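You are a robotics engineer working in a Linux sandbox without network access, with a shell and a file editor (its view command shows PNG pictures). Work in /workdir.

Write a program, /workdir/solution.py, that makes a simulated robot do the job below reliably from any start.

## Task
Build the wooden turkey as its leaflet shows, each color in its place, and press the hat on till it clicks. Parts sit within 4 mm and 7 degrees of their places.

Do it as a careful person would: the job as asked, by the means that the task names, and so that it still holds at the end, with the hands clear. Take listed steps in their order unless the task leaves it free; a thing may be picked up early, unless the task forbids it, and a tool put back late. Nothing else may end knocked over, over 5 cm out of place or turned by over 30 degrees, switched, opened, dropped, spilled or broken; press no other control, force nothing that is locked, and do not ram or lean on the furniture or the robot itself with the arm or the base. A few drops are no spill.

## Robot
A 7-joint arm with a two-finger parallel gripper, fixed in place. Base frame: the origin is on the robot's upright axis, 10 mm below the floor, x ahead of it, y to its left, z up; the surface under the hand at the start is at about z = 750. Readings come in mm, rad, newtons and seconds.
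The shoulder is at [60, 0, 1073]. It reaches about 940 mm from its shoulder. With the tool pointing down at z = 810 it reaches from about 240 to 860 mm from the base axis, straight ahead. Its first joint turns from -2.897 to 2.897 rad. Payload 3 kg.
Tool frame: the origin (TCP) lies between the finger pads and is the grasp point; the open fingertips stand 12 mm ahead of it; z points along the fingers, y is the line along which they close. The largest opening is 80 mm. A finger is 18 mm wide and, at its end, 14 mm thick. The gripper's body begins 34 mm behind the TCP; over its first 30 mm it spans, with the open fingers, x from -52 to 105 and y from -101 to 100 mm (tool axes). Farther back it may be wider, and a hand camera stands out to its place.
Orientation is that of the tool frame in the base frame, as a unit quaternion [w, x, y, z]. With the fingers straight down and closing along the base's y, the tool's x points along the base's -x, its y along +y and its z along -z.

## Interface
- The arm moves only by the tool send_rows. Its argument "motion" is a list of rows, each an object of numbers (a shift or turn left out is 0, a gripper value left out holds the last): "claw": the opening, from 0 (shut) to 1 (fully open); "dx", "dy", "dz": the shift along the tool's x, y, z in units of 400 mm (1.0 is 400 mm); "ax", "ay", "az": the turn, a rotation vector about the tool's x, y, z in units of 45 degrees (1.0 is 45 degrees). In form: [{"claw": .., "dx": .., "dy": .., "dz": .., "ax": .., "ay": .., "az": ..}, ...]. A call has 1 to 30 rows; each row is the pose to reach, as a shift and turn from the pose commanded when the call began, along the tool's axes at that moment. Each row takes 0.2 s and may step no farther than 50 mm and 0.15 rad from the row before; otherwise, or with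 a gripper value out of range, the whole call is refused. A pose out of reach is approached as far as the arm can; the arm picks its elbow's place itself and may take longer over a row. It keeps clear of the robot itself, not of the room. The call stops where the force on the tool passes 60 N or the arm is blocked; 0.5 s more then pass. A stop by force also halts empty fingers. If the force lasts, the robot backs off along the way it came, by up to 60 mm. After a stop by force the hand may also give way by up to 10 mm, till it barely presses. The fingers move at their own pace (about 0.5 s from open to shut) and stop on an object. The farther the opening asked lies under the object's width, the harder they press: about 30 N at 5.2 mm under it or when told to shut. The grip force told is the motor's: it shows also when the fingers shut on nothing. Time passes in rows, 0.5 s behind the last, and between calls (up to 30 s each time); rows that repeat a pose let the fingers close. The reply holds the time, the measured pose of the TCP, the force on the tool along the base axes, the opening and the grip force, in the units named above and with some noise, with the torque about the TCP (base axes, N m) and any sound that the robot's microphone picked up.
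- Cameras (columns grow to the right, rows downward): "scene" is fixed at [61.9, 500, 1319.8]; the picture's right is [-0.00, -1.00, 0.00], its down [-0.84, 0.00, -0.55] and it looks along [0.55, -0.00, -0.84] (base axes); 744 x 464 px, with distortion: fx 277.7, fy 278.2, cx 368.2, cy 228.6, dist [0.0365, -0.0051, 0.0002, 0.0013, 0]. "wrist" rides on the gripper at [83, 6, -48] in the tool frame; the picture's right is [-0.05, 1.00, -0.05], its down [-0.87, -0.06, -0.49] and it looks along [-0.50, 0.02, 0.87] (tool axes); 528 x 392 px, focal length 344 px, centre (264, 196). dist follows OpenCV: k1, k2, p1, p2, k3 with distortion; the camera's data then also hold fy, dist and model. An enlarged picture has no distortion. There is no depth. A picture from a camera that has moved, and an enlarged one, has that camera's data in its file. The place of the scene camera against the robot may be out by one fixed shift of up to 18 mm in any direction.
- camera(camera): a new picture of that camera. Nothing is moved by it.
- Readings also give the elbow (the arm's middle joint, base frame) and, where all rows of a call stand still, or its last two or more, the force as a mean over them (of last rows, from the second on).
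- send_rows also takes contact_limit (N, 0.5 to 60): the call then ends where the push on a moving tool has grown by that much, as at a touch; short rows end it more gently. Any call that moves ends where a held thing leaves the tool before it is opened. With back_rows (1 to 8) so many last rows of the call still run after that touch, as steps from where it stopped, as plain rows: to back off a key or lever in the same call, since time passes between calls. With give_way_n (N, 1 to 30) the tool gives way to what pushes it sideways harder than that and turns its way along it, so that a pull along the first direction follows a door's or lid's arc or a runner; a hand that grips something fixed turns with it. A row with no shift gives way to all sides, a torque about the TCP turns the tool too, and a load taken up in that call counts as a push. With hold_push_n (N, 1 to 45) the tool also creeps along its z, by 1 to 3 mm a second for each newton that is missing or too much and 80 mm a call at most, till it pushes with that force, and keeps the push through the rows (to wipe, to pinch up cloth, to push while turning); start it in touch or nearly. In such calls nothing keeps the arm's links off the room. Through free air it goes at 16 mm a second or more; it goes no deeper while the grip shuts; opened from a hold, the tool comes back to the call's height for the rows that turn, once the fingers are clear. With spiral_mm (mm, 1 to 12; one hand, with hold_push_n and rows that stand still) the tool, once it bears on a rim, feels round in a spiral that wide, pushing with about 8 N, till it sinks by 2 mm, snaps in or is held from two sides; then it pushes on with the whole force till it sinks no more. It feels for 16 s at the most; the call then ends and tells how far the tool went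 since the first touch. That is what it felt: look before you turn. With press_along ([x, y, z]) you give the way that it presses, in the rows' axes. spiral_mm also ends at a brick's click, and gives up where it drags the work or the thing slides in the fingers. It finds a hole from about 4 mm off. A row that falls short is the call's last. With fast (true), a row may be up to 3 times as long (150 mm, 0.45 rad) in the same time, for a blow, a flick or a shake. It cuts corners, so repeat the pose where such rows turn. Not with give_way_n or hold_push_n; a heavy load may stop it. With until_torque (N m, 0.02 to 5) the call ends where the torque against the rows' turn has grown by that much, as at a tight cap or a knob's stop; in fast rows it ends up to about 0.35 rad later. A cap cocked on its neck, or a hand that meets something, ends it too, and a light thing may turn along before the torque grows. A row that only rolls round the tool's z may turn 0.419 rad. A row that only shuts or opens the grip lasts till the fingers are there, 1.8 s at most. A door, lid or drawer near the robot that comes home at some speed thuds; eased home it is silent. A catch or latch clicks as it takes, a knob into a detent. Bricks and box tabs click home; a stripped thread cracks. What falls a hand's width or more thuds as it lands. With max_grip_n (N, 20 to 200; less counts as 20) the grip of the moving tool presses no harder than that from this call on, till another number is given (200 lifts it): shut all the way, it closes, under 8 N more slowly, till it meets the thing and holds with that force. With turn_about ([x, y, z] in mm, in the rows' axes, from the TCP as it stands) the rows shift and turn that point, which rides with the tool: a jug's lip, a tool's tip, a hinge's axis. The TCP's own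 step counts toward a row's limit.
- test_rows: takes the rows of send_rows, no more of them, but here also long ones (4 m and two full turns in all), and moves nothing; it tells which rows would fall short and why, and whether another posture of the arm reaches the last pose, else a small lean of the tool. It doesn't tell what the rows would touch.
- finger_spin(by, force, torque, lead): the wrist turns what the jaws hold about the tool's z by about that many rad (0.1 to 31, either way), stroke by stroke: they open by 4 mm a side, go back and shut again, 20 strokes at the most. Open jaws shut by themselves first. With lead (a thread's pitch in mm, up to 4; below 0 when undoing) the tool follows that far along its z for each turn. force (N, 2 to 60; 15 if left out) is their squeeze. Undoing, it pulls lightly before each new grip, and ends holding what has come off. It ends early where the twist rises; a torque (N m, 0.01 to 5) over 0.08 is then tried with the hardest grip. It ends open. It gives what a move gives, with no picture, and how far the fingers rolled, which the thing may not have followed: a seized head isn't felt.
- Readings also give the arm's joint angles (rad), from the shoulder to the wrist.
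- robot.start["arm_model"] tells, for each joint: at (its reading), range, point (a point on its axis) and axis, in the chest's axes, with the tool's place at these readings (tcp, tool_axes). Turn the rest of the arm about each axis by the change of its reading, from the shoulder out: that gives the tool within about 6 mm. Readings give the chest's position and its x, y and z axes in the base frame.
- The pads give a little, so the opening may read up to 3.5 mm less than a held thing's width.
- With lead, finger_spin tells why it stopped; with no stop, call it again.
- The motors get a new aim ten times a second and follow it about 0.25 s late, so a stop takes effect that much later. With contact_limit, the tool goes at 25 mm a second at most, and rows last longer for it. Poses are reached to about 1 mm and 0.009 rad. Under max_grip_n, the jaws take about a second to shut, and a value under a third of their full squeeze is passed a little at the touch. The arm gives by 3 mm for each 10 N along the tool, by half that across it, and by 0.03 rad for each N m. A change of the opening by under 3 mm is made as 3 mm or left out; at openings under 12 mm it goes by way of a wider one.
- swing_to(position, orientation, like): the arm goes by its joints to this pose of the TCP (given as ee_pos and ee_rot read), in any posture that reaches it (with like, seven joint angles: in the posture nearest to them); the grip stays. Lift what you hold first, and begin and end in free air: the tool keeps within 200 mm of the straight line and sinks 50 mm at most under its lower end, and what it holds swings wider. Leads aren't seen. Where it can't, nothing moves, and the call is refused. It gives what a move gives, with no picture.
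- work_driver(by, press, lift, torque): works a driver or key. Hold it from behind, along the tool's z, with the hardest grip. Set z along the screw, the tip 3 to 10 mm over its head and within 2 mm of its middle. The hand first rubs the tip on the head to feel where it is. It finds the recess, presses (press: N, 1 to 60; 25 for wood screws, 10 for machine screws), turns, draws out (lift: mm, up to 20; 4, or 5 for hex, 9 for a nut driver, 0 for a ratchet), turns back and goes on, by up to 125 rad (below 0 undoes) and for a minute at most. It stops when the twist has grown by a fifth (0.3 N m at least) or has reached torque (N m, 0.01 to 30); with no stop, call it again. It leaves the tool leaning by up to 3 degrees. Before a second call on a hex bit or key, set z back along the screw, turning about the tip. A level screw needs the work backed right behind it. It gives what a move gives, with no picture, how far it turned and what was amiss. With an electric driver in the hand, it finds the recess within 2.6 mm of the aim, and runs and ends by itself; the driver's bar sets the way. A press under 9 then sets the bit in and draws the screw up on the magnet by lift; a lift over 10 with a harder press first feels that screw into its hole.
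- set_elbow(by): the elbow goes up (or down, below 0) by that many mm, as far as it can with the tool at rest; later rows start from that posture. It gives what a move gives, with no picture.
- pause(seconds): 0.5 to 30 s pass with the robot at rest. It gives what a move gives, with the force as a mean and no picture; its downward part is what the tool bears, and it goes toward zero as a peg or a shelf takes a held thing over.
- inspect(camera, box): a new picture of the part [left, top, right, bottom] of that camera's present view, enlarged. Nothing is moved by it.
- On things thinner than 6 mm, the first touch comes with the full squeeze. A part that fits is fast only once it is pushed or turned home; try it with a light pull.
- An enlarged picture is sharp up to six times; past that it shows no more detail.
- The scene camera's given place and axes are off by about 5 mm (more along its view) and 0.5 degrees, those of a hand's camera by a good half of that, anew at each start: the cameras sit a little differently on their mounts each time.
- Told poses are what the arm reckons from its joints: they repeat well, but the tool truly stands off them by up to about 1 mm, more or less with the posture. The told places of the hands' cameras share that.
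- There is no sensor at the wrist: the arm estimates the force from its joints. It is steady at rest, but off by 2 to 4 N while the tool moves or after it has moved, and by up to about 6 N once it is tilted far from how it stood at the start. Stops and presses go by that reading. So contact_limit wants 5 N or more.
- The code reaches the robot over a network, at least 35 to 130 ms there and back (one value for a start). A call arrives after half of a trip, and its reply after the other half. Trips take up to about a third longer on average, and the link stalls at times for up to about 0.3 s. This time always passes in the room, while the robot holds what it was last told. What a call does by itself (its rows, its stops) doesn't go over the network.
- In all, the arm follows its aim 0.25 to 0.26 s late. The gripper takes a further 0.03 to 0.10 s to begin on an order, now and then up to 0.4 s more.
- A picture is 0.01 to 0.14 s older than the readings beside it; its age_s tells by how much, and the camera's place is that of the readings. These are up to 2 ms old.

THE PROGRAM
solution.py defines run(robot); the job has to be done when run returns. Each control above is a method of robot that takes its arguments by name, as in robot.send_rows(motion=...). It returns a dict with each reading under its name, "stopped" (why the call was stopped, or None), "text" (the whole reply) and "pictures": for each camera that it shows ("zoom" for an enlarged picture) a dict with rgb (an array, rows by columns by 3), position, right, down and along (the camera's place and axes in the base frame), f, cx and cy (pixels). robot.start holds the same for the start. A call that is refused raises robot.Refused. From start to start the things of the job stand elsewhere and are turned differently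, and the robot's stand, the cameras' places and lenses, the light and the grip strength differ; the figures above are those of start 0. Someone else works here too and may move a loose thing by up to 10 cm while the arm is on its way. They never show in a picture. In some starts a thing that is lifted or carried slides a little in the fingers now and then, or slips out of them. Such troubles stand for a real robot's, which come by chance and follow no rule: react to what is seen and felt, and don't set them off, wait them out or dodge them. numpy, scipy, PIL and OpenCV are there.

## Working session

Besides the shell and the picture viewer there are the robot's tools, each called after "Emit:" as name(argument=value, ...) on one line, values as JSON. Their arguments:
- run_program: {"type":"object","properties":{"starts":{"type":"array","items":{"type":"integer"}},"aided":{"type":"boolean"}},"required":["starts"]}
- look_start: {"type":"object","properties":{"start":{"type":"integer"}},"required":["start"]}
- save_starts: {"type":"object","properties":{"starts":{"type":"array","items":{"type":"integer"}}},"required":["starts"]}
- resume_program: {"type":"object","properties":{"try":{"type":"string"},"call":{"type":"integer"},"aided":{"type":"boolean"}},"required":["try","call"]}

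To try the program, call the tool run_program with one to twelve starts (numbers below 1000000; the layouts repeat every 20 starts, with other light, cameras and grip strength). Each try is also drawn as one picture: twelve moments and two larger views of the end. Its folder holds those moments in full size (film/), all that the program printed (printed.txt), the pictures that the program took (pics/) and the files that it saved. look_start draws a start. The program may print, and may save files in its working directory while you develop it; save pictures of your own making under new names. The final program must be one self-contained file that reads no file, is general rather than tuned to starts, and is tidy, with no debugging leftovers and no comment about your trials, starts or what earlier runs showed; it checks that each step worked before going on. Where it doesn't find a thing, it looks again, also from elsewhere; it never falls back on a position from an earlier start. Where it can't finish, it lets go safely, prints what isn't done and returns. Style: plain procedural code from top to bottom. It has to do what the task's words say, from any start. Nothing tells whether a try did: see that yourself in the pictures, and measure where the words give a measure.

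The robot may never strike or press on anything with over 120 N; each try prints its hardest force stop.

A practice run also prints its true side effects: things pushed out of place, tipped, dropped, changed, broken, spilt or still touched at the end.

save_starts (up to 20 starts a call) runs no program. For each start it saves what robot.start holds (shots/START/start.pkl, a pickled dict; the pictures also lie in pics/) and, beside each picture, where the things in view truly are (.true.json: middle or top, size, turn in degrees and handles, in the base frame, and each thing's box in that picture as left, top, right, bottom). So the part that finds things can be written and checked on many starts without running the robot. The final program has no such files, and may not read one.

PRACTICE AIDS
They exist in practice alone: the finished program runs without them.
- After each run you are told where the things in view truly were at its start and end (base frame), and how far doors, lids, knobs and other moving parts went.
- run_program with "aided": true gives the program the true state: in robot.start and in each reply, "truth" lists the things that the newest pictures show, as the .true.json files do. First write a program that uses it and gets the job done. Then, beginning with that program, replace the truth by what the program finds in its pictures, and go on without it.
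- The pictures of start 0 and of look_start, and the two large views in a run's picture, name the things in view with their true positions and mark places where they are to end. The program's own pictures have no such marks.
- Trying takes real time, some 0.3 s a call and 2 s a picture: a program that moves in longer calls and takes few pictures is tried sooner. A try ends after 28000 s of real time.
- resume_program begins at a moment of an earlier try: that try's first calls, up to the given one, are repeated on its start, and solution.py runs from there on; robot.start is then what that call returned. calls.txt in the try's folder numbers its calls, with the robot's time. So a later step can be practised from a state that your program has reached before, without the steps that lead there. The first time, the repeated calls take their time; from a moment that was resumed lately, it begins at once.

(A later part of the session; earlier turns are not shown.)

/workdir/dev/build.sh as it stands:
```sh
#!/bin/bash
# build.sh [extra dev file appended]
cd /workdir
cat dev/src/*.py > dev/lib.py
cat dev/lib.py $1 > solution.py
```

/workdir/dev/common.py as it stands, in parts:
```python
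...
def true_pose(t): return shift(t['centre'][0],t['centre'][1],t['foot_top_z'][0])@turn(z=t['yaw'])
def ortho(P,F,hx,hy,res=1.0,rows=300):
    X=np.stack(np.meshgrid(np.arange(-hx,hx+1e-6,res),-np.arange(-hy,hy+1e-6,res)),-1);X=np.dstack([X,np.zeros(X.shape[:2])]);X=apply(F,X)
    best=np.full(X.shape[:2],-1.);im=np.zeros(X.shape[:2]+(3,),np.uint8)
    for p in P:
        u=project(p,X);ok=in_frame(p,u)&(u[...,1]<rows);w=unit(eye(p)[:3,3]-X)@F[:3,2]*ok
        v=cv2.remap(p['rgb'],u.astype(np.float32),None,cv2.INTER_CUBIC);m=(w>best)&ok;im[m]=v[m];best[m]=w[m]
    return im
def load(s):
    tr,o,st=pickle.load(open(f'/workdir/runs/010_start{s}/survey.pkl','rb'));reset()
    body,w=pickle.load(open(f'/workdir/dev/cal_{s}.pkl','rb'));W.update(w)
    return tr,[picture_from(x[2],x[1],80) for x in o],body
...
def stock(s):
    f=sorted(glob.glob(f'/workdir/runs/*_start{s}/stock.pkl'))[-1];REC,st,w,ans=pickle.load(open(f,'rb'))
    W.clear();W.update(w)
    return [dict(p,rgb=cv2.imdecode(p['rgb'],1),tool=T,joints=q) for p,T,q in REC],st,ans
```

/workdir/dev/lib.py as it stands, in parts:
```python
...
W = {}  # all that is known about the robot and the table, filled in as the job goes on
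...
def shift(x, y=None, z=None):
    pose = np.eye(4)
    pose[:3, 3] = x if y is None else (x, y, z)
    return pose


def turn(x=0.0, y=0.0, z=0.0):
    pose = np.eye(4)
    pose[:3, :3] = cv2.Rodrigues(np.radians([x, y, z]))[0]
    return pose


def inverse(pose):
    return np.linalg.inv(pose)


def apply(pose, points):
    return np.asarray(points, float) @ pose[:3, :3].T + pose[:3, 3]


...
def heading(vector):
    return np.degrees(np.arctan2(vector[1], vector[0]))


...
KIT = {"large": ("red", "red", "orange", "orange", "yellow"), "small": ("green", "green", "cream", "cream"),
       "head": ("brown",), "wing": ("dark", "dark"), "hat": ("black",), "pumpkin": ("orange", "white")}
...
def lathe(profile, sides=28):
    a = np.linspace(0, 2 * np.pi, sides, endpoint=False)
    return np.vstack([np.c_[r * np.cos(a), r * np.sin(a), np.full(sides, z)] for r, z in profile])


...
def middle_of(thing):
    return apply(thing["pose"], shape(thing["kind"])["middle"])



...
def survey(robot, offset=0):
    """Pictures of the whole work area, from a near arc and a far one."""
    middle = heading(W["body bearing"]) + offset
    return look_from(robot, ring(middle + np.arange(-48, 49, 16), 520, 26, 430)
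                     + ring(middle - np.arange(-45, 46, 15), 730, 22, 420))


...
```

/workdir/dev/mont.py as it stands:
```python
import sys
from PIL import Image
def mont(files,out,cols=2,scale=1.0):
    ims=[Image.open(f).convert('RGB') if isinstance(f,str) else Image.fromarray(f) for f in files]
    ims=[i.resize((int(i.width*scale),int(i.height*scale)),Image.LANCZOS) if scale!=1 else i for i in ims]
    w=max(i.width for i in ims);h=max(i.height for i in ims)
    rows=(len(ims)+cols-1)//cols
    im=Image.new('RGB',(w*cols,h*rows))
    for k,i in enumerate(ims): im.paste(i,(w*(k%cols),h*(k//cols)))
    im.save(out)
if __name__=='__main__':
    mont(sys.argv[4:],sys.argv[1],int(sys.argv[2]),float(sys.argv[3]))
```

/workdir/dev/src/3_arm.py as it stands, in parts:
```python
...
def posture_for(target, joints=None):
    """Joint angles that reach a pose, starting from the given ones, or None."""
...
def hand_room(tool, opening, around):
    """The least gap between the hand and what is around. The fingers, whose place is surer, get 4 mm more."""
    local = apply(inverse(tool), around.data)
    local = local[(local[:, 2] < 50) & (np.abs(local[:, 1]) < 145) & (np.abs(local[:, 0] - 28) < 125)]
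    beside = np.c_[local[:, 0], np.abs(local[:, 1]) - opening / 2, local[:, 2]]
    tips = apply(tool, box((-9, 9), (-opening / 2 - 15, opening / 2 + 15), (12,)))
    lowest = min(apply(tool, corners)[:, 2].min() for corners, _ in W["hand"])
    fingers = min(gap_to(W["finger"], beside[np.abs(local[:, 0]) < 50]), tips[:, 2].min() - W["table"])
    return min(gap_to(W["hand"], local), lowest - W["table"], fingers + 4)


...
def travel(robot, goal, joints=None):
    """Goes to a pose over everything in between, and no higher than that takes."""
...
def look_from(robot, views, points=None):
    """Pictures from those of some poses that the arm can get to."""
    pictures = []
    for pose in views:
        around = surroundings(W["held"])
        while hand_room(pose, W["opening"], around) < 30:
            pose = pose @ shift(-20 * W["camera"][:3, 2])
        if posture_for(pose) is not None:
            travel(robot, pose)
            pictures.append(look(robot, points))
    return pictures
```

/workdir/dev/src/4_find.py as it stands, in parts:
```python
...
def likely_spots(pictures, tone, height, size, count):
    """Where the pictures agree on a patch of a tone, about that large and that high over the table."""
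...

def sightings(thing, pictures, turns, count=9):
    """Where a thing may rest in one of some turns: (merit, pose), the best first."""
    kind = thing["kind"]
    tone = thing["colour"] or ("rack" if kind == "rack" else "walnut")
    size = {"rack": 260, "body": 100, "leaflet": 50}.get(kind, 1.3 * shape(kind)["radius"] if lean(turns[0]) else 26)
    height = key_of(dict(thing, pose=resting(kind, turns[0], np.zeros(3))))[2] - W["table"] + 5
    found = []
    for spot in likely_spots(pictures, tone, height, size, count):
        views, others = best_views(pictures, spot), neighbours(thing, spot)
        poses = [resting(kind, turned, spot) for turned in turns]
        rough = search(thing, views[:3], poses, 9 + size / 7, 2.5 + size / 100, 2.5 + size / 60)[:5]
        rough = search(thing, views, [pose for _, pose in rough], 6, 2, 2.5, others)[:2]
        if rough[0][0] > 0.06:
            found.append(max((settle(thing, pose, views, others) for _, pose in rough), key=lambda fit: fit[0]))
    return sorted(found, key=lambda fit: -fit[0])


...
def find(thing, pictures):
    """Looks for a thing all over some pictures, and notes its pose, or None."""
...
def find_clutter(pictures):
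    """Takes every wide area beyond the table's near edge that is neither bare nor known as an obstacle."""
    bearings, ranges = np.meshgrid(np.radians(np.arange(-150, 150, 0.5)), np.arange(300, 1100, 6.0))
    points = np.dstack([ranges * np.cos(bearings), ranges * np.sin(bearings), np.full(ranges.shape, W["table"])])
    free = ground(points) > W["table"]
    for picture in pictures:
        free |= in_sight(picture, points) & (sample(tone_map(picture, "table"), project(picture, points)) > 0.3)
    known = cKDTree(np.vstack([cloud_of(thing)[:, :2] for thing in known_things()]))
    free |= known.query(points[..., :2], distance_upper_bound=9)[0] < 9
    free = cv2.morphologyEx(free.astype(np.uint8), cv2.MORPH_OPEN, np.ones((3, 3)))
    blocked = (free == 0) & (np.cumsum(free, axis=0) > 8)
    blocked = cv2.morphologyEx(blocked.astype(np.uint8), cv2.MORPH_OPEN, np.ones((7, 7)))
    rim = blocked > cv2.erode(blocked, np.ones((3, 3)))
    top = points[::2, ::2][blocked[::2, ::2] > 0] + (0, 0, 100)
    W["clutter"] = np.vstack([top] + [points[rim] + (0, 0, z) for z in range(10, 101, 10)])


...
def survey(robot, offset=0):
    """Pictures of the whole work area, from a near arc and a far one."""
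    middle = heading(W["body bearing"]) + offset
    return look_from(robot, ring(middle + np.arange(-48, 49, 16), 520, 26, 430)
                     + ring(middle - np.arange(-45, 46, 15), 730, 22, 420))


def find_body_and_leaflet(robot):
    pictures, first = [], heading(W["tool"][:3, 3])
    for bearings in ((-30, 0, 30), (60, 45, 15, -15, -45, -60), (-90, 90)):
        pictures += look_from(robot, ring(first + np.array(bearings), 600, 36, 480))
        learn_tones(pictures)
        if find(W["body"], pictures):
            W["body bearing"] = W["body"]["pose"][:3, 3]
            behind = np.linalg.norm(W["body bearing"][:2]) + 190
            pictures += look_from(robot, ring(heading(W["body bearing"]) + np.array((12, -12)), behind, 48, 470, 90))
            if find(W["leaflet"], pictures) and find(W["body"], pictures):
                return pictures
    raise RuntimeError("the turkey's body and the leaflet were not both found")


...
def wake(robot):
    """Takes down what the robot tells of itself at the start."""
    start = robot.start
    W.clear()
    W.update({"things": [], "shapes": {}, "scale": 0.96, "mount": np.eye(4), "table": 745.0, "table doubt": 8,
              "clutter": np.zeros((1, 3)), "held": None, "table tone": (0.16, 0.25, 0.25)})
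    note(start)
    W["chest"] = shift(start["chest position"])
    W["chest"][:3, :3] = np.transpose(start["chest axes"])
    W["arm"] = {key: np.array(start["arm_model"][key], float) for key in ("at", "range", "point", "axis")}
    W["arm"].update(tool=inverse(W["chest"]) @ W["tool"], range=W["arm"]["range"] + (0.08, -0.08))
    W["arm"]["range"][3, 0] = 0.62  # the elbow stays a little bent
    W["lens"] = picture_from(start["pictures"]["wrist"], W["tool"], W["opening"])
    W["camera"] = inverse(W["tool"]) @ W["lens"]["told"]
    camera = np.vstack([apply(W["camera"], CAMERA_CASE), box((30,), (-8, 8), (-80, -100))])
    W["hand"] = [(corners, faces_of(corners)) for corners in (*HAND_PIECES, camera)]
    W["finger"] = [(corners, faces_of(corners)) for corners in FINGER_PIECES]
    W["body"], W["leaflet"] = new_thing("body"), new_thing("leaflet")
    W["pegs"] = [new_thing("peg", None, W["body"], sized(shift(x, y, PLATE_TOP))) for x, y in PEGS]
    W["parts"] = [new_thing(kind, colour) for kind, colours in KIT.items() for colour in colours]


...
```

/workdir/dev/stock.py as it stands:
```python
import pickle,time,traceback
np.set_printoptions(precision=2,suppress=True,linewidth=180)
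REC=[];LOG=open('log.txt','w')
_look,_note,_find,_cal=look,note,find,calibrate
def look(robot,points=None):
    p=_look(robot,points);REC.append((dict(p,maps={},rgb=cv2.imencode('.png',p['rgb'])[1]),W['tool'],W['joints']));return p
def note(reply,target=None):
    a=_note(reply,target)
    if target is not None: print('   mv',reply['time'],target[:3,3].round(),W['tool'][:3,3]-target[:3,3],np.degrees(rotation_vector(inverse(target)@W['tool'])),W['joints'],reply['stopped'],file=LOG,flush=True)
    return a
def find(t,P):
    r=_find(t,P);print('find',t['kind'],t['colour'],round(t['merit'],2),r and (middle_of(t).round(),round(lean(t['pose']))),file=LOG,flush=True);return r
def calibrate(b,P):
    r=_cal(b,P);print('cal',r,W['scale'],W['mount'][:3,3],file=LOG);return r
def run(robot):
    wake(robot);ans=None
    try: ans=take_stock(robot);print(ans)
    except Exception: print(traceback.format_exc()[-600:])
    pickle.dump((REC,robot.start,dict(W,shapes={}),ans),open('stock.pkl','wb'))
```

View /workdir/view/a.png

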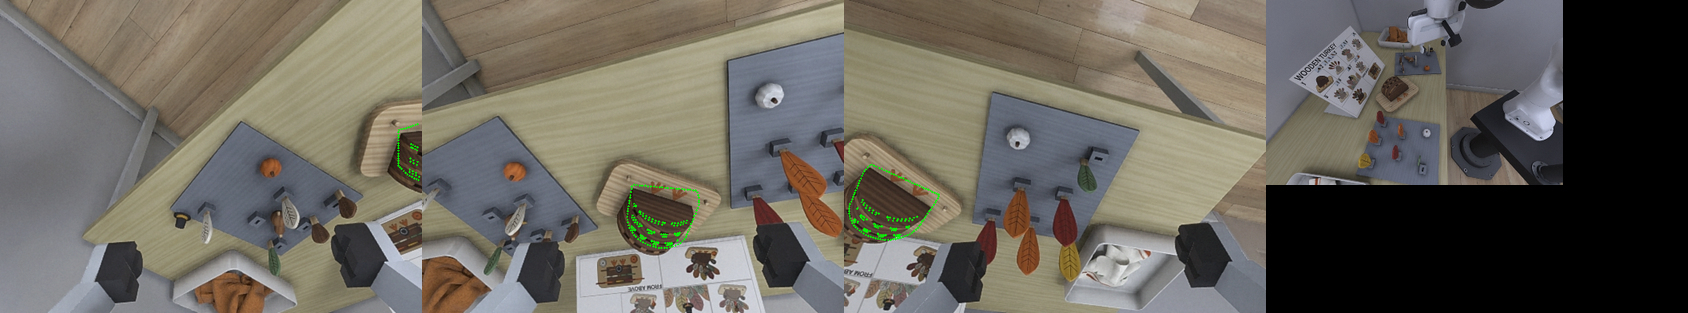

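```bash
cd /workdir && cat > dev/t_f3.py <<'E'
from common import *
ims=[]
for s in list(range(20,30))+[50,51]:
    if s<50: tr,P,body=load(s);P=P[:7];c=body['pose'][:3,3]
    else: P,_,_=stock(s);P=P[:3] if s==50 else P[12:19];c=np.array((476,524,748) if s==50 else (389,383,733))
    im=ortho(P,shift(0,0,c[2])@turn(z=heading(c)-90)@shift(0,550,0),1000,550,5,340)
    cv2.circle(im,(200,220),132,(255,0,0),1);cv2.line(im,(200,220),(350,70),(255,0,0),1);cv2.line(im,(200,220),(50,70),(255,0,0),1);ims.append(im)
mont(ims,'view/a.png',4)
E
python3 dev/t_f3.py
```

```text
(no output)
```

View /workdir/view/a.png

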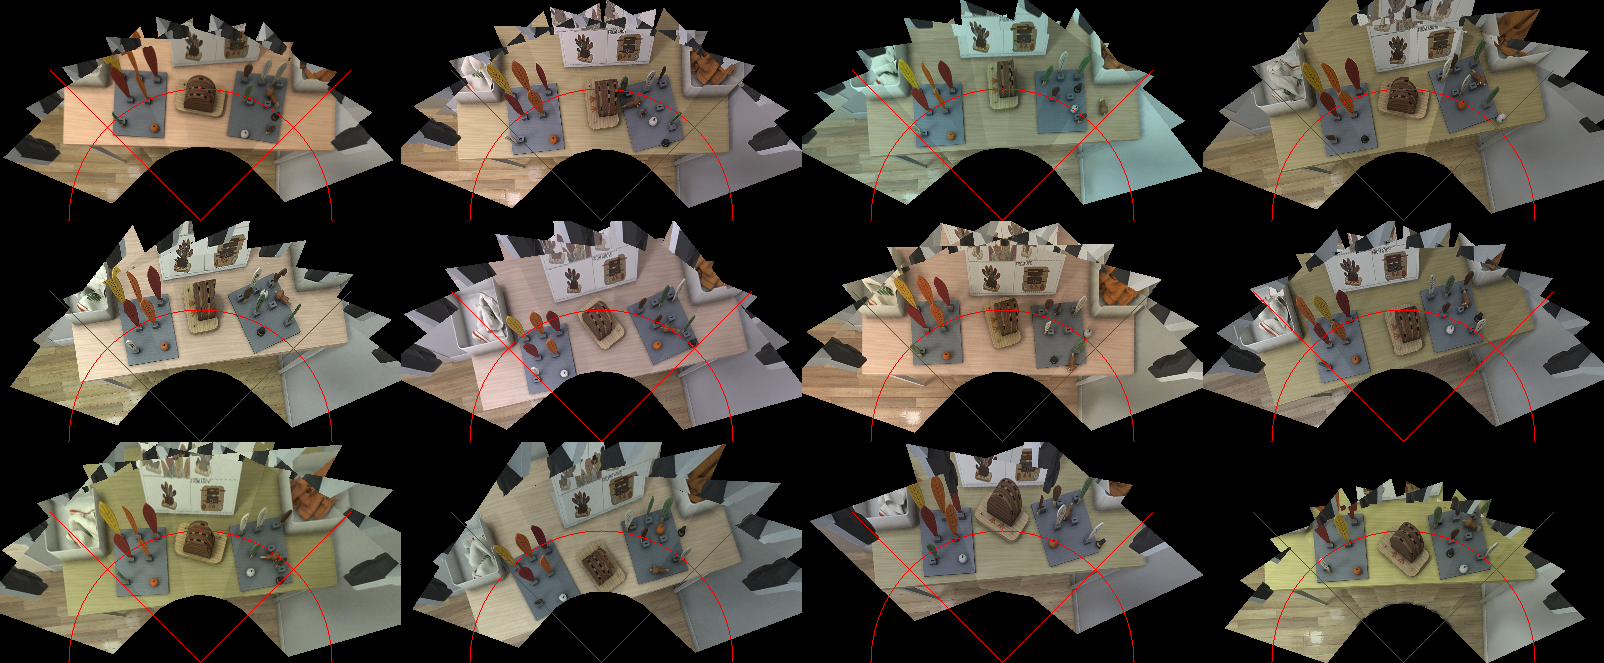

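```bash
cd /workdir && python3 - <<'E'
f='dev/src/4_find.py';s=open(f).read()
s=s.replace('def sightings(thing, pictures, turns, count=9):','def sightings(thing, pictures, turns):')
s=s.replace('''    found = []
    for spot in likely_spots(pictures, tone, height, size, count):''','''    count, reach = (9, 9 + size / 7) if kind in KIT else (4, 45)
    found = []
    for spot in likely_spots(pictures, tone, height, size, count):''')
s=s.replace("poses, 9 + size / 7, 2.5 + size / 100","poses, reach, 2.2 + reach / 20")
s=s.replace("((-30, 0, 30), (60, 45, 15, -15, -45, -60), (-90, 90))","((-25, 0, 25), (40, 12, -12, -40), (-60, 60))")
s=s.replace('''    blocked = (free == 0) &''','''    _, labels, sizes, _ = cv2.connectedComponentsWithStats(free)
    table = points[labels == 1 + sizes[1:, cv2.CC_STAT_AREA].argmax()]
    W["fence"] = ConvexHull(np.vstack([table, lathe(((480, 0),))])[:, :2]).equations
    blocked = (free == 0) &''')
s=s.replace('''"""Takes every wide area beyond the table's near edge that is neither bare nor known as an obstacle."""''','''"""Fences the hand into the area that is seen to be open, since walls may stand beyond it, and
    takes every wide patch of the table that is neither bare nor known for an obstacle."""''')
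s=s.replace('''"clutter": np.zeros((1, 3)), "held": None, "table tone": (0.16, 0.25, 0.25)})''','''"clutter": np.zeros((1, 3)), "fence": np.array([[0, 0, -99]]), "held": None,
              "table tone": (0.16, 0.25, 0.25)})''')
s=s.replace("520, 26, 430","560, 30, 450")
open(f,'w').write(s)
f='dev/src/3_arm.py';s=open(f).read()
s=s.replace('''    lowest = min(apply(tool, corners)[:, 2].min() for corners, _ in W["hand"])
''','''    corners = apply(tool, np.vstack([piece[0] for piece in W["hand"]]))
    to_fence = -(corners[:, :2] @ W["fence"][:, :2].T + W["fence"][:, 2]).max()
''').replace("lowest - W[\"table\"], fingers + 4","corners[:, 2].min() - W[\"table\"], to_fence, fingers + 4")
s=s.replace('''        while hand_room(pose, W["opening"], around) < 30:
            pose = pose @ shift(-20 * W["camera"][:3, 2])
        if posture_for(pose) is not None:
            travel(robot, pose)
            pictures.append(look(robot, points))
''','''        for back in range(0, 200, 25):
            view = pose @ shift(-back * W["camera"][:3, 2])
            if hand_room(view, W["opening"], around) > 30 and posture_for(view) is not None:
                travel(robot, view)
                pictures.append(look(robot, points))
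                break
''')
open(f,'w').write(s)
f='dev/stock.py';s=open(f).read()
s=s.replace("    wake(robot);ans=None","""    sw=robot.swing_to
    class R:
        def __getattr__(s,k): return getattr(robot0,k)
        def swing_to(s,**k):
            try: return sw(**k)
            except robot0.Refused as e: print('REFUSED',e,np.round(k['position']),np.array(k['like']),file=LOG);raise
    robot0=robot;robot=R()
    wake(robot);ans=None""").replace("print(ans)","print(' '.join(''.join(c[0] for c in v) for v in ans.values()),[p['kind'] for p in W['parts'] if p['pose'] is None])")
open(f,'w').write(s)
E
dev/build.sh dev/stock.py; cat > dev/t_f3.py <<'E'
from common import *
P,st,ans=stock(50);t=W['body'];t0=time.time();find(t,P);print(t['merit'],time.time()-t0)
P,st,ans=stock(51);t0=time.time();find_clutter(P[12:26]);print(len(W['clutter']),len(W['fence']),time.time()-t0)
E
python3 dev/t_f3.py
```

```text
0.6677695399446144 1.5224640369415283
12217 66 0.3444364070892334
```

Emit:
run_program(starts=[50,52,53,54,55,56,57,58,59], aided=true)

```text
start 50: the program ran to its end; ended at 110 s after 78 calls; force stops 0; side effects: none; picture: runs/013_start50/film.png
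truly, at the start (base frame, mm): turkey body middle [476.0, 524.0, 797.0], turned -75.0 degrees; large orange feather middle [243.0, 606.0, 818.0], turned -38.0 degrees; large red feather middle [339.0, 660.0, 818.0], turned -38.0 degrees; large yellow feather middle [205.0, 765.0, 818.0], turned -38.0 degrees; large orange feather middle [272.0, 713.0, 818.0], turned -38.0 degrees; large red feather middle [175.0, 659.0, 818.0], turned -38.0 degrees; small green feather middle [803.0, 322.0, 799.0], turned 161.0 degrees; small green feather middle [111.0, 593.0, 799.0], turned 137.0 degrees; small cream feather middle [644.0, 307.0, 799.0], turned 154.0 degrees; small cream feather middle [707.0, 158.0, 799.0], turned 154.0 degrees; turkey wing middle [705.0, 394.0, 789.0], turned 134.0 degrees; turkey wing middle [623.0, 415.0, 789.0], turned 164.0 degrees; turkey head middle [721.0, 324.0, 769.0], turned -107.0 degrees; orange pumpkin middle [573.0, 258.0, 773.0], turned -140.0 degrees; white pumpkin middle [196.0, 502.0, 773.0], turned 164.0 degrees; turkey hat middle [745.0, 106.0, 766.0], turned -79.0 degrees
truly, at the end (base frame, mm): turkey body middle [476.0, 524.0, 797.0], turned -75.0 degrees; large orange feather middle [243.0, 606.0, 818.0], turned -38.0 degrees; large red feather middle [339.0, 660.0, 818.0], turned -38.0 degrees; large yellow feather middle [205.0, 765.0, 818.0], turned -38.0 degrees; large orange feather middle [272.0, 713.0, 818.0], turned -38.0 degrees; large red feather middle [175.0, 659.0, 818.0], turned -38.0 degrees; small green feather middle [803.0, 322.0, 799.0], turned 161.0 degrees; small green feather middle [111.0, 593.0, 799.0], turned 137.0 degrees; small cream feather middle [644.0, 307.0, 799.0], turned 154.0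 degrees; small cream feather middle [707.0, 158.0, 799.0], turned 154.0 degrees; turkey wing middle [705.0, 394.0, 789.0], turned 134.0 degrees; turkey wing middle [623.0, 415.0, 789.0], turned 164.0 degrees; turkey head middle [721.0, 324.0, 769.0], turned -107.0 degrees; orange pumpkin middle [573.0, 258.0, 773.0], turned -140.0 degrees; white pumpkin middle [196.0, 502.0, 773.0], turned 164.0 degrees; turkey hat middle [745.0, 106.0, 766.0], turned -79.0 degrees
oryor ggcc ow []

start 52: the program ran to its end; ended at 132 s after 99 calls; force stops 0; side effects: none; picture: runs/013_start52/film.png
truly, at the start (base frame, mm): turkey body middle [534.0, 431.0, 789.0], turned -156.0 degrees; large orange feather middle [249.0, 552.0, 809.0], turned -37.0 degrees; large orange feather middle [275.0, 656.0, 809.0], turned -37.0 degrees; large yellow feather middle [210.0, 705.0, 809.0], turned -37.0 degrees; large red feather middle [183.0, 601.0, 809.0], turned -37.0 degrees; large red feather middle [341.0, 606.0, 809.0], turned -37.0 degrees; small cream feather middle [850.0, 276.0, 791.0], turned 145.0 degrees; small green feather middle [675.0, 255.0, 791.0], turned 141.0 degrees; small green feather middle [783.0, 324.0, 791.0], turned 145.0 degrees; small cream feather middle [708.0, 97.0, 791.0], turned 153.0 degrees; turkey wing middle [112.0, 514.0, 781.0], turned 156.0 degrees; turkey wing middle [703.0, 352.0, 781.0], turned 155.0 degrees; turkey head middle [701.0, 213.0, 767.0], turned -20.0 degrees; white pumpkin middle [648.0, 160.0, 766.0], turned -19.0 degrees; orange pumpkin middle [193.0, 451.0, 766.0], turned -37.0 degrees; turkey hat middle [764.0, 292.0, 761.0], turned -128.0 degrees
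truly, at the end (base frame, mm): turkey body middle [534.0, 431.0, 789.0], turned -156.0 degrees; large orange feather middle [249.0, 552.0, 809.0], turned -37.0 degrees; large orange feather middle [275.0, 656.0, 809.0], turned -37.0 degrees; large yellow feather middle [210.0, 705.0, 809.0], turned -37.0 degrees; large red feather middle [183.0, 601.0, 809.0], turned -37.0 degrees; large red feather middle [341.0, 606.0, 809.0], turned -37.0 degrees; small cream feather middle [850.0, 276.0, 791.0], turned 145.0 degrees; small green feather middle [675.0, 255.0, 791.0], turned 141.0 degrees; small green feather middle [783.0, 324.0, 791.0], turned 145.0 degrees; small cream feather middle [708.0, 97.0, 791.0], turned 153.0 degrees; turkey wing middle [112.0, 514.0, 781.0], turned 156.0 degrees; turkey wing middle [703.0, 352.0, 781.0], turned 155.0 degrees; turkey head middle [701.0, 213.0, 767.0], turned -20.0 degrees; white pumpkin middle [648.0, 160.0, 766.0], turned -19.0 degrees; orange pumpkin middle [193.0, 451.0, 766.0], turned -37.0 degrees; turkey hat middle [764.0, 292.0, 761.0], turned -128.0 degrees
ooyrr cggc wo []

start 53: the program ran to its end; ended at 113 s after 84 calls; force stops 0; side effects: none; picture: runs/013_start53/film.png
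truly, at the start (base frame, mm): turkey body middle [467.0, 269.0, 786.0], turned -114.0 degrees; large orange feather middle [357.0, 577.0, 806.0], turned -58.0 degrees; large orange feather middle [295.0, 490.0, 806.0], turned -58.0 degrees; large yellow feather middle [314.0, 646.0, 806.0], turned -58.0 degrees; large red feather middle [400.0, 508.0, 806.0], turned -58.0 degrees; large red feather middle [252.0, 560.0, 806.0], turned -58.0 degrees; small cream feather middle [147.0, 530.0, 788.0], turned -57.0 degrees; small green feather middle [573.0, -79.0, 788.0], turned 137.0 degrees; small green feather middle [715.0, 64.0, 788.0], turned -43.0 degrees; small cream feather middle [634.0, 128.0, 788.0], turned -48.0 degrees; turkey wing middle [543.0, 60.0, 778.0], turned -54.0 degrees; turkey wing middle [584.0, 155.0, 778.0], turned -35.0 degrees; turkey head middle [501.0, -10.0, 757.0], turned 13.0 degrees; white pumpkin middle [494.0, 65.0, 763.0], turned -92.0 degrees; orange pumpkin middle [206.0, 418.0, 763.0], turned -58.0 degrees; turkey hat middle [626.0, -84.0, 758.0], turned -85.0 degrees
truly, at the end (base frame, mm): turkey body middle [467.0, 269.0, 786.0], turned -114.0 degrees; large orange feather middle [357.0, 577.0, 806.0], turned -58.0 degrees; large orange feather middle [295.0, 490.0, 806.0], turned -58.0 degrees; large yellow feather middle [314.0, 646.0, 806.0], turned -58.0 degrees; large red feather middle [400.0, 508.0, 806.0], turned -58.0 degrees; large red feather middle [252.0, 560.0, 806.0], turned -58.0 degrees; small cream feather middle [147.0, 530.0, 788.0], turned -57.0 degrees; small green feather middle [573.0, -79.0, 788.0], turned 137.0 degrees; small green feather middle [715.0, 64.0, 788.0], turned -43.0 degrees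; small cream feather middle [634.0, 128.0, 788.0], turned -48.0 degrees; turkey wing middle [543.0, 60.0, 778.0], turned -54.0 degrees; turkey wing middle [584.0, 155.0, 778.0], turned -35.0 degrees; turkey head middle [501.0, -10.0, 757.0], turned 13.0 degrees; white pumpkin middle [494.0, 65.0, 763.0], turned -92.0 degrees; orange pumpkin middle [206.0, 418.0, 763.0], turned -58.0 degrees; turkey hat middle [626.0, -84.0, 758.0], turned -85.0 degrees
ooyrr cggc wo []

start 54: the program ran to its end; ended at 111 s after 84 calls; force stops 0; side effects: none; picture: runs/013_start54/film.png
truly, at the start (base frame, mm): turkey body middle [413.0, 251.0, 798.0], turned 161.0 degrees; large orange feather middle [250.0, 448.0, 819.0], turned -36.0 degrees; large orange feather middle [276.0, 558.0, 819.0], turned -36.0 degrees; large yellow feather middle [207.0, 610.0, 819.0], turned -36.0 degrees; large red feather middle [346.0, 507.0, 819.0], turned -36.0 degrees; large red feather middle [179.0, 500.0, 819.0], turned -36.0 degrees; small green feather middle [610.0, 63.0, 799.0], turned 142.0 degrees; small cream feather middle [640.0, 196.0, 799.0], turned 142.0 degrees; small cream feather middle [73.0, 416.0, 799.0], turned 152.0 degrees; small green feather middle [708.0, 142.0, 799.0], turned 142.0 degrees; turkey wing middle [751.0, 74.0, 789.0], turned 160.0 degrees; turkey wing middle [638.0, -75.0, 789.0], turned 142.0 degrees; turkey head middle [629.0, -17.0, 769.0], turned 114.0 degrees; orange pumpkin middle [206.0, 347.0, 773.0], turned 45.0 degrees; white pumpkin middle [503.0, -11.0, 773.0], turned 11.0 degrees; turkey hat middle [545.0, 103.0, 768.0], turned -145.0 degrees
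truly, at the end (base frame, mm): turkey body middle [413.0, 251.0, 798.0], turned 161.0 degrees; large orange feather middle [250.0, 448.0, 819.0], turned -36.0 degrees; large orange feather middle [276.0, 558.0, 819.0], turned -36.0 degrees; large yellow feather middle [207.0, 610.0, 819.0], turned -36.0 degrees; large red feather middle [346.0, 507.0, 819.0], turned -36.0 degrees; large red feather middle [179.0, 500.0, 819.0], turned -36.0 degrees; small green feather middle [610.0, 63.0, 799.0], turned 142.0 degrees; small cream feather middle [640.0, 196.0, 799.0], turned 142.0 degrees; small cream feather middle [73.0, 416.0, 799.0], turned 152.0 degrees; small green feather middle [708.0, 142.0, 799.0], turned 142.0 degrees; turkey wing middle [751.0, 74.0, 789.0], turned 160.0 degrees; turkey wing middle [638.0, -75.0, 789.0], turned 142.0 degrees; turkey head middle [629.0, -17.0, 769.0], turned 114.0 degrees; orange pumpkin middle [206.0, 347.0, 773.0], turned 45.0 degrees; white pumpkin middle [503.0, -11.0, 773.0], turned 11.0 degrees; turkey hat middle [545.0, 103.0, 768.0], turned -145.0 degrees
ooyrr gccg ow []

start 55: the program ran to its end; ended at 107 s after 81 calls; force stops 0; side effects: none; picture: runs/013_start55/film.png
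truly, at the start (base frame, mm): turkey body middle [479.0, 166.0, 789.0], turned 51.0 degrees; large orange feather middle [336.0, 375.0, 809.0], turned -54.0 degrees; large orange feather middle [392.0, 468.0, 809.0], turned -54.0 degrees; large yellow feather middle [343.0, 535.0, 809.0], turned -54.0 degrees; large red feather middle [286.0, 443.0, 809.0], turned -54.0 degrees; large red feather middle [441.0, 400.0, 809.0], turned -54.0 degrees; small cream feather middle [628.0, -241.0, 790.0], turned -59.0 degrees; small green feather middle [791.0, -100.0, 790.0], turned -55.0 degrees; small green feather middle [630.0, -80.0, 790.0], turned 140.0 degrees; small cream feather middle [742.0, -33.0, 790.0], turned 126.0 degrees; turkey wing middle [165.0, 396.0, 781.0], turned 123.0 degrees; turkey wing middle [692.0, 34.0, 781.0], turned -54.0 degrees; turkey head middle [694.0, -47.0, 761.0], turned 161.0 degrees; white pumpkin middle [755.0, -164.0, 765.0], turned -165.0 degrees; orange pumpkin middle [252.0, 284.0, 765.0], turned -42.0 degrees; turkey hat middle [690.0, -206.0, 760.0], turned -28.0 degrees
truly, at the end (base frame, mm): turkey body middle [479.0, 166.0, 789.0], turned 51.0 degrees; large orange feather middle [336.0, 375.0, 809.0], turned -54.0 degrees; large orange feather middle [392.0, 468.0, 809.0], turned -54.0 degrees; large yellow feather middle [343.0, 535.0, 809.0], turned -54.0 degrees; large red feather middle [286.0, 443.0, 809.0], turned -54.0 degrees; large red feather middle [441.0, 400.0, 809.0], turned -54.0 degrees; small cream feather middle [628.0, -241.0, 790.0], turned -59.0 degrees; small green feather middle [791.0, -100.0, 790.0], turned -55.0 degrees; small green feather middle [630.0, -80.0, 790.0], turned 140.0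 degrees; small cream feather middle [742.0, -33.0, 790.0], turned 126.0 degrees; turkey wing middle [165.0, 396.0, 781.0], turned 123.0 degrees; turkey wing middle [692.0, 34.0, 781.0], turned -54.0 degrees; turkey head middle [694.0, -47.0, 761.0], turned 161.0 degrees; white pumpkin middle [755.0, -164.0, 765.0], turned -165.0 degrees; orange pumpkin middle [252.0, 284.0, 765.0], turned -42.0 degrees; turkey hat middle [690.0, -206.0, 760.0], turned -28.0 degrees
ooyrr cggc wo []

start 56: the program ran to its end; ended at 110 s after 84 calls; force stops 0; side effects: none; picture: runs/013_start56/film.png
truly, at the start (base frame, mm): turkey body middle [497.0, 240.0, 782.0], turned -12.0 degrees; large red feather middle [276.0, 494.0, 802.0], turned -55.0 degrees; large orange feather middle [385.0, 517.0, 802.0], turned -55.0 degrees; large yellow feather middle [337.0, 587.0, 802.0], turned -55.0 degrees; large red feather middle [433.0, 448.0, 802.0], turned -55.0 degrees; large orange feather middle [325.0, 424.0, 802.0], turned -55.0 degrees; small green feather middle [634.0, -130.0, 783.0], turned 129.0 degrees; small cream feather middle [693.0, 128.0, 783.0], turned -51.0 degrees; small green feather middle [801.0, -3.0, 783.0], turned 129.0 degrees; small cream feather middle [170.0, 457.0, 783.0], turned -55.0 degrees; turkey wing middle [755.0, 38.0, 773.0], turned 146.0 degrees; turkey wing middle [629.0, 53.0, 773.0], turned 125.0 degrees; turkey head middle [689.0, 63.0, 753.0], turned -66.0 degrees; orange pumpkin middle [222.0, 369.0, 757.0], turned 117.0 degrees; white pumpkin middle [586.0, 32.0, 757.0], turned 43.0 degrees; turkey hat middle [522.0, -21.0, 752.0], turned -147.0 degrees
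truly, at the end (base frame, mm): turkey body middle [497.0, 240.0, 782.0], turned -12.0 degrees; large red feather middle [276.0, 494.0, 802.0], turned -55.0 degrees; large orange feather middle [385.0, 517.0, 802.0], turned -55.0 degrees; large yellow feather middle [337.0, 587.0, 802.0], turned -55.0 degrees; large red feather middle [433.0, 448.0, 802.0], turned -55.0 degrees; large orange feather middle [325.0, 424.0, 802.0], turned -55.0 degrees; small green feather middle [634.0, -130.0, 783.0], turned 129.0 degrees; small cream feather middle [693.0, 128.0, 783.0], turned -51.0 degrees; small green feather middle [801.0, -3.0, 783.0], turned 129.0 degrees; small cream feather middle [170.0, 457.0, 783.0], turned -55.0 degrees; turkey wing middle [755.0, 38.0, 773.0], turned 146.0 degrees; turkey wing middle [629.0, 53.0, 773.0], turned 125.0 degrees; turkey head middle [689.0, 63.0, 753.0], turned -66.0 degrees; orange pumpkin middle [222.0, 369.0, 757.0], turned 117.0 degrees; white pumpkin middle [586.0, 32.0, 757.0], turned 43.0 degrees; turkey hat middle [522.0, -21.0, 752.0], turned -147.0 degrees
royro gcgc ow []

start 57: the program ran to its end; ended at 117 s after 81 calls; force stops 0; side effects: none; picture: runs/013_start57/film.png
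truly, at the start (base frame, mm): turkey body middle [408.0, 278.0, 785.0], turned 77.0 degrees; large orange feather middle [199.0, 451.0, 806.0], turned -40.0 degrees; large red feather middle [232.0, 558.0, 806.0], turned -40.0 degrees; large yellow feather middle [166.0, 612.0, 806.0], turned -40.0 degrees; large orange feather middle [297.0, 503.0, 806.0], turned -40.0 degrees; large red feather middle [133.0, 506.0, 806.0], turned -40.0 degrees; small cream feather middle [684.0, 139.0, 787.0], turned 121.0 degrees; small cream feather middle [613.0, -53.0, 787.0], turned -42.0 degrees; small green feather middle [635.0, 234.0, 787.0], turned 137.0 degrees; small green feather middle [39.0, 442.0, 787.0], turned 139.0 degrees; turkey wing middle [774.0, 79.0, 777.0], turned -49.0 degrees; turkey wing middle [594.0, 109.0, 777.0], turned 138.0 degrees; turkey head middle [724.0, 45.0, 757.0], turned -69.0 degrees; white pumpkin middle [510.0, 33.0, 761.0], turned -39.0 degrees; orange pumpkin middle [155.0, 335.0, 761.0], turned 110.0 degrees; turkey hat middle [561.0, 154.0, 756.0], turned -17.0 degrees
truly, at the end (base frame, mm): turkey body middle [408.0, 278.0, 785.0], turned 77.0 degrees; large orange feather middle [199.0, 451.0, 806.0], turned -40.0 degrees; large red feather middle [232.0, 558.0, 806.0], turned -40.0 degrees; large yellow feather middle [166.0, 612.0, 806.0], turned -40.0 degrees; large orange feather middle [297.0, 503.0, 806.0], turned -40.0 degrees; large red feather middle [133.0, 506.0, 806.0], turned -40.0 degrees; small cream feather middle [684.0, 139.0, 787.0], turned 121.0 degrees; small cream feather middle [613.0, -53.0, 787.0], turned -42.0 degrees; small green feather middle [635.0, 234.0, 787.0], turned 137.0 degrees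; small green feather middle [39.0, 442.0, 787.0], turned 139.0 degrees; turkey wing middle [774.0, 79.0, 777.0], turned -49.0 degrees; turkey wing middle [594.0, 109.0, 777.0], turned 138.0 degrees; turkey head middle [724.0, 45.0, 757.0], turned -69.0 degrees; white pumpkin middle [510.0, 33.0, 761.0], turned -39.0 degrees; orange pumpkin middle [155.0, 335.0, 761.0], turned 110.0 degrees; turkey hat middle [561.0, 154.0, 756.0], turned -17.0 degrees
oryor ccgg wo []

start 58: the program ran to its end; ended at 104 s after 84 calls; force stops 0; side effects: none; picture: runs/013_start58/film.png
truly, at the start (base frame, mm): turkey body middle [494.0, 272.0, 780.0], turned -64.0 degrees; large red feather middle [287.0, 535.0, 799.0], turned -56.0 degrees; large orange feather middle [438.0, 487.0, 799.0], turned -56.0 degrees; large yellow feather middle [348.0, 624.0, 799.0], turned -56.0 degrees; large red feather middle [333.0, 466.0, 799.0], turned -56.0 degrees; large orange feather middle [393.0, 555.0, 799.0], turned -56.0 degrees; small cream feather middle [696.0, 64.0, 781.0], turned -58.0 degrees; small green feather middle [740.0, -6.0, 781.0], turned 122.0 degrees; small green feather middle [653.0, 133.0, 781.0], turned -58.0 degrees; small cream feather middle [568.0, -83.0, 781.0], turned -58.0 degrees; turkey wing middle [183.0, 501.0, 772.0], turned -56.0 degrees; turkey wing middle [590.0, 47.0, 772.0], turned -58.0 degrees; turkey head middle [640.0, -127.0, 748.0], turned 116.0 degrees; white pumpkin middle [643.0, 34.0, 756.0], turned 166.0 degrees; orange pumpkin middle [240.0, 405.0, 756.0], turned 178.0 degrees; turkey hat middle [492.0, -52.0, 751.0], turned 18.0 degrees
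truly, at the end (base frame, mm): turkey body middle [494.0, 272.0, 780.0], turned -64.0 degrees; large red feather middle [287.0, 535.0, 799.0], turned -56.0 degrees; large orange feather middle [438.0, 487.0, 799.0], turned -56.0 degrees; large yellow feather middle [348.0, 624.0, 799.0], turned -56.0 degrees; large red feather middle [333.0, 466.0, 799.0], turned -56.0 degrees; large orange feather middle [393.0, 555.0, 799.0], turned -56.0 degrees; small cream feather middle [696.0, 64.0, 781.0], turned -58.0 degrees; small green feather middle [740.0, -6.0, 781.0], turned 122.0 degrees; small green feather middle [653.0, 133.0, 781.0], turned -58.0 degrees; small cream feather middle [568.0, -83.0, 781.0], turned -58.0 degrees; turkey wing middle [183.0, 501.0, 772.0], turned -56.0 degrees; turkey wing middle [590.0, 47.0, 772.0], turned -58.0 degrees; turkey head middle [640.0, -127.0, 748.0], turned 116.0 degrees; white pumpkin middle [643.0, 34.0, 756.0], turned 166.0 degrees; orange pumpkin middle [240.0, 405.0, 756.0], turned 178.0 degrees; turkey hat middle [492.0, -52.0, 751.0], turned 18.0 degrees
royro cggc wo []

start 59: the program ran to its end; ended at 115 s after 84 calls; force stops 0; side effects: none; picture: runs/013_start59/film.png
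truly, at the start (base frame, mm): turkey body middle [494.0, 421.0, 797.0], turned 114.0 degrees; large red feather middle [239.0, 637.0, 818.0], turned -53.0 degrees; large orange feather middle [291.0, 567.0, 818.0], turned -53.0 degrees; large yellow feather middle [297.0, 733.0, 818.0], turned -53.0 degrees; large red feather middle [400.0, 595.0, 818.0], turned -53.0 degrees; large orange feather middle [349.0, 664.0, 818.0], turned -53.0 degrees; small cream feather middle [597.0, 8.0, 799.0], turned 132.0 degrees; small green feather middle [110.0, 587.0, 799.0], turned -70.0 degrees; small green feather middle [642.0, 274.0, 799.0], turned -48.0 degrees; small cream feather middle [740.0, 138.0, 799.0], turned -40.0 degrees; turkey wing middle [573.0, 165.0, 789.0], turned 116.0 degrees; turkey wing middle [701.0, 236.0, 789.0], turned -63.0 degrees; turkey head middle [616.0, 102.0, 769.0], turned -23.0 degrees; white pumpkin middle [649.0, 218.0, 772.0], turned -23.0 degrees; orange pumpkin middle [640.0, 19.0, 772.0], turned 149.0 degrees; turkey hat middle [211.0, 496.0, 768.0], turned 137.0 degrees
truly, at the end (base frame, mm): turkey body middle [494.0, 421.0, 797.0], turned 114.0 degrees; large red feather middle [239.0, 637.0, 818.0], turned -53.0 degrees; large orange feather middle [291.0, 567.0, 818.0], turned -53.0 degrees; large yellow feather middle [297.0, 733.0, 818.0], turned -53.0 degrees; large red feather middle [400.0, 595.0, 818.0], turned -53.0 degrees; large orange feather middle [349.0, 664.0, 818.0], turned -53.0 degrees; small cream feather middle [597.0, 8.0, 799.0], turned 132.0 degrees; small green feather middle [110.0, 587.0, 799.0], turned -70.0 degrees; small green feather middle [642.0, 274.0, 799.0], turned -48.0 degrees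; small cream feather middle [740.0, 138.0, 799.0], turned -40.0 degrees; turkey wing middle [573.0, 165.0, 789.0], turned 116.0 degrees; turkey wing middle [701.0, 236.0, 789.0], turned -63.0 degrees; turkey head middle [616.0, 102.0, 769.0], turned -23.0 degrees; white pumpkin middle [649.0, 218.0, 772.0], turned -23.0 degrees; orange pumpkin middle [640.0, 19.0, 772.0], turned 149.0 degrees; turkey hat middle [211.0, 496.0, 768.0], turned 137.0 degrees
royro cggc wo []
```

```bash
cd /workdir; ls runs/013_start52; grep -h REFUSED runs/013*/log.txt | cut -c1-330 | awk 'NR%4==1' | head -5; for s in 50 52 53 54 55 56 57 58 59; do grep -E '^(find|cal)' runs/013_start$s/log.txt | awk '{if($1=="cal")printf "cal%.2f ",$2; else printf "%s%s ",substr($2,1,2),$4}'; echo; done; cat > dev/t_f3.py <<'E'
from common import *
ims=[];im2=[]
for s in range(50,60):
    P,st,ans=stock(s);im=np.ascontiguousarray(P[-1]['rgb'][::-1,::-1]);cv2.putText(im,' '.join(''.join(c[0] for c in v) for v in ans.values()),(5,385),0,1.4,(255,0,0),2);ims.append(cv2.resize(im,(320,238)))
    tr=st['truth'];b=[t for t in tr if 'body' in t['name']]
    if b: print(s,W['body']['pose'][:3,3]-true_pose(b[0])[:3,3],round(W['scale']*240-b[0]['size'][0],1),end=' ')
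    print([round(min(np.linalg.norm(middle_of(p)-t['centre']) for p in W['parts']),1).item() for t in tr if 'feather' in t['name'] or 'pumpkin' in t['name'] or t['name'][7:] in ('wing','hat','head')])
    if s==51: find_clutter(P[12:26])
    F=shift(0,0,W['table'])@turn(z=heading(W['body bearing'])-90)@shift(0,650,0);im=ortho(P[12:26],F,798,590,5,340)
    for q in apply(inverse(F),W['clutter']): cv2.circle(im,(int(q[0]/5+160),int(118-q[1]/5)),0,(255,0,0))
    g=apply(F,np.dstack([*np.meshgrid(np.arange(320)*5-800,590-np.arange(237)*5),np.zeros((237,320))]));out=(g[...,:2]@W['fence'][:,:2].T+W['fence'][:,2]).max(2)>0;im[out,2]=255;im2.append(im)
mont(ims+im2,'view/a.png',5)
E
python3 dev/t_f3.py
```

```text
calls.txt
film
film.png
log.txt
pics
printed.txt
solution.py
stock.pkl
bo0.69 le0.91 bo0.64 cal0.92 cal0.38 ra0.66 ra0.63 le0.85 la0.76 la0.7 la0.79 la0.75 la0.75 sm0.76 sm0.63 sm0.72 sm0.64 he0.67 wi0.74 wi0.73 ha0.37 pu0.67 pu0.67 
bo0.73 le0.3 bo0.63 le0.93 bo0.65 cal0.90 cal0.35 ra0.77 ra0.61 le0.86 la0.72 la0.69 la0.63 la0.58 la0.7 sm0.75 sm0.74 sm0.61 sm0.55 he0.64 wi0.75 wi0.65 ha0.61 pu0.57 pu0.72 
bo0.69 le0.96 bo0.65 cal0.90 cal0.40 ra0.68 ra0.64 le0.82 la0.72 la0.59 la0.51 la0.46 la0.61 sm0.72 sm0.68 sm0.59 sm0.49 he0.67 wi0.66 wi0.66 ha0.52 pu0.59 pu0.73 
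bo0.7 le0.95 bo0.77 cal0.93 cal0.38 ra0.71 ra0.69 le0.75 la0.75 la0.75 la0.69 la0.69 la0.76 sm0.77 sm0.73 sm0.64 sm0.62 he0.74 wi0.73 wi0.73 ha0.66 pu0.76 pu0.75 
bo0.77 le0.96 bo0.78 cal0.94 cal0.40 ra0.64 ra0.51 le0.94 la0.79 la0.77 la0.82 la0.8 la0.72 sm0.77 sm0.76 sm0.73 sm0.72 he0.7 wi0.75 wi0.67 ha0.6 pu0.79 pu0.72 
bo0.76 le0.96 bo0.78 cal0.93 cal0.40 ra0.69 ra0.68 le0.93 la0.82 la0.73 la0.8 la0.79 la0.8 sm0.8 sm0.74 sm0.7 sm0.63 he0.65 wi0.7 wi0.7 ha0.6 pu0.74 pu0.72 
bo0.76 le0.95 bo0.71 cal0.94 cal0.41 ra0.64 ra0.52 le0.9 la0.68 la0.58 la0.52 la0.51 la0.7 sm0.71 sm0.69 sm0.73 sm0.65 he0.68 wi0.66 wi0.64 ha0.62 pu0.64 pu0.71 
bo0.64 le0.94 bo0.63 cal0.88 cal0.35 ra0.62 ra0.57 le0.87 la0.56 la0.56 la0.63 la0.59 la0.75 sm0.78 sm0.77 sm0.69 sm0.68 he0.63 wi0.79 wi0.71 ha0.66 pu0.59 pu0.68 
bo0.62 le0.94 bo0.61 cal0.92 cal0.42 ra0.67 ra0.45 le0.75 la0.83 la0.8 la0.83 la0.84 la0.82 sm0.77 sm0.71 sm0.74 sm0.62 he0.8 wi0.8 wi0.75 ha0.56 pu0.73 pu0.76 
50 [-1.03 -0.5  -0.96] -1.8 [2.7, 2.7, 2.2, 3.3, 2.0, 4.9, 2.0, 4.3, 4.0, 3.7, 3.3, 2.4, 2.1, 1.9, 4.2]
51 [ 0.07 -0.79  0.04] -0.7 [1.9, 1.2, 1.1, 1.5, 1.7, 1.6, 1.4, 2.2, 1.3, 1.4, 1.6, 2.8, 7.0, 1.0, 1.4]
52 [-0.93  1.1   0.5 ] -0.8 [0.6, 0.8, 0.5, 1.0, 1.3, 0.4, 0.6, 2.5, 0.5, 0.6, 0.6, 8.2, 0.3, 1.5, 0.8]
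53 [-1.79 -0.07  0.5 ] -0.1 [1.2, 0.9, 1.2, 1.1, 0.7, 0.5, 0.9, 0.9, 1.0, 0.7, 1.3, 1.1, 0.9, 0.8, 1.1]
54 [0.28 0.81 0.22] -0.6 [0.7, 0.4, 1.3, 0.4, 0.6, 1.2, 0.8, 1.6, 0.6, 1.9, 1.1, 0.3, 0.8, 1.1, 0.6]
55 [ 0.22 -0.84  0.58] -1.7 [0.7, 0.3, 0.6, 0.4, 0.9, 0.5, 0.8, 0.2, 0.8, 0.8, 1.2, 0.8, 1.0, 1.2, 0.8]
56 [-0.5  -0.58 -0.29] -0.9 [0.8, 1.4, 1.6, 1.0, 0.8, 0.7, 0.9, 1.3, 1.4, 1.6, 1.3, 1.1, 1.1, 1.2, 1.1]
57 [1.53 0.52 1.24] -1.5 [1.5, 1.0, 1.7, 1.2, 1.5, 0.7, 0.4, 0.9, 2.2, 1.1, 0.9, 0.5, 0.3, 9.5, 1.1]
58 [-1.14 -1.48 -0.09] -0.2 [1.3, 0.8, 0.8, 0.8, 0.5, 0.9, 1.4, 0.8, 0.8, 1.3, 1.0, 1.2, 0.7, 0.9, 1.0]
59 [ 0.46 -0.09 -0.68] -0.3 [0.3, 0.3, 0.4, 0.8, 0.6, 1.0, 0.7, 0.9, 1.5, 0.7, 1.2, 1.1, 0.6, 0.5, 2.0]
```

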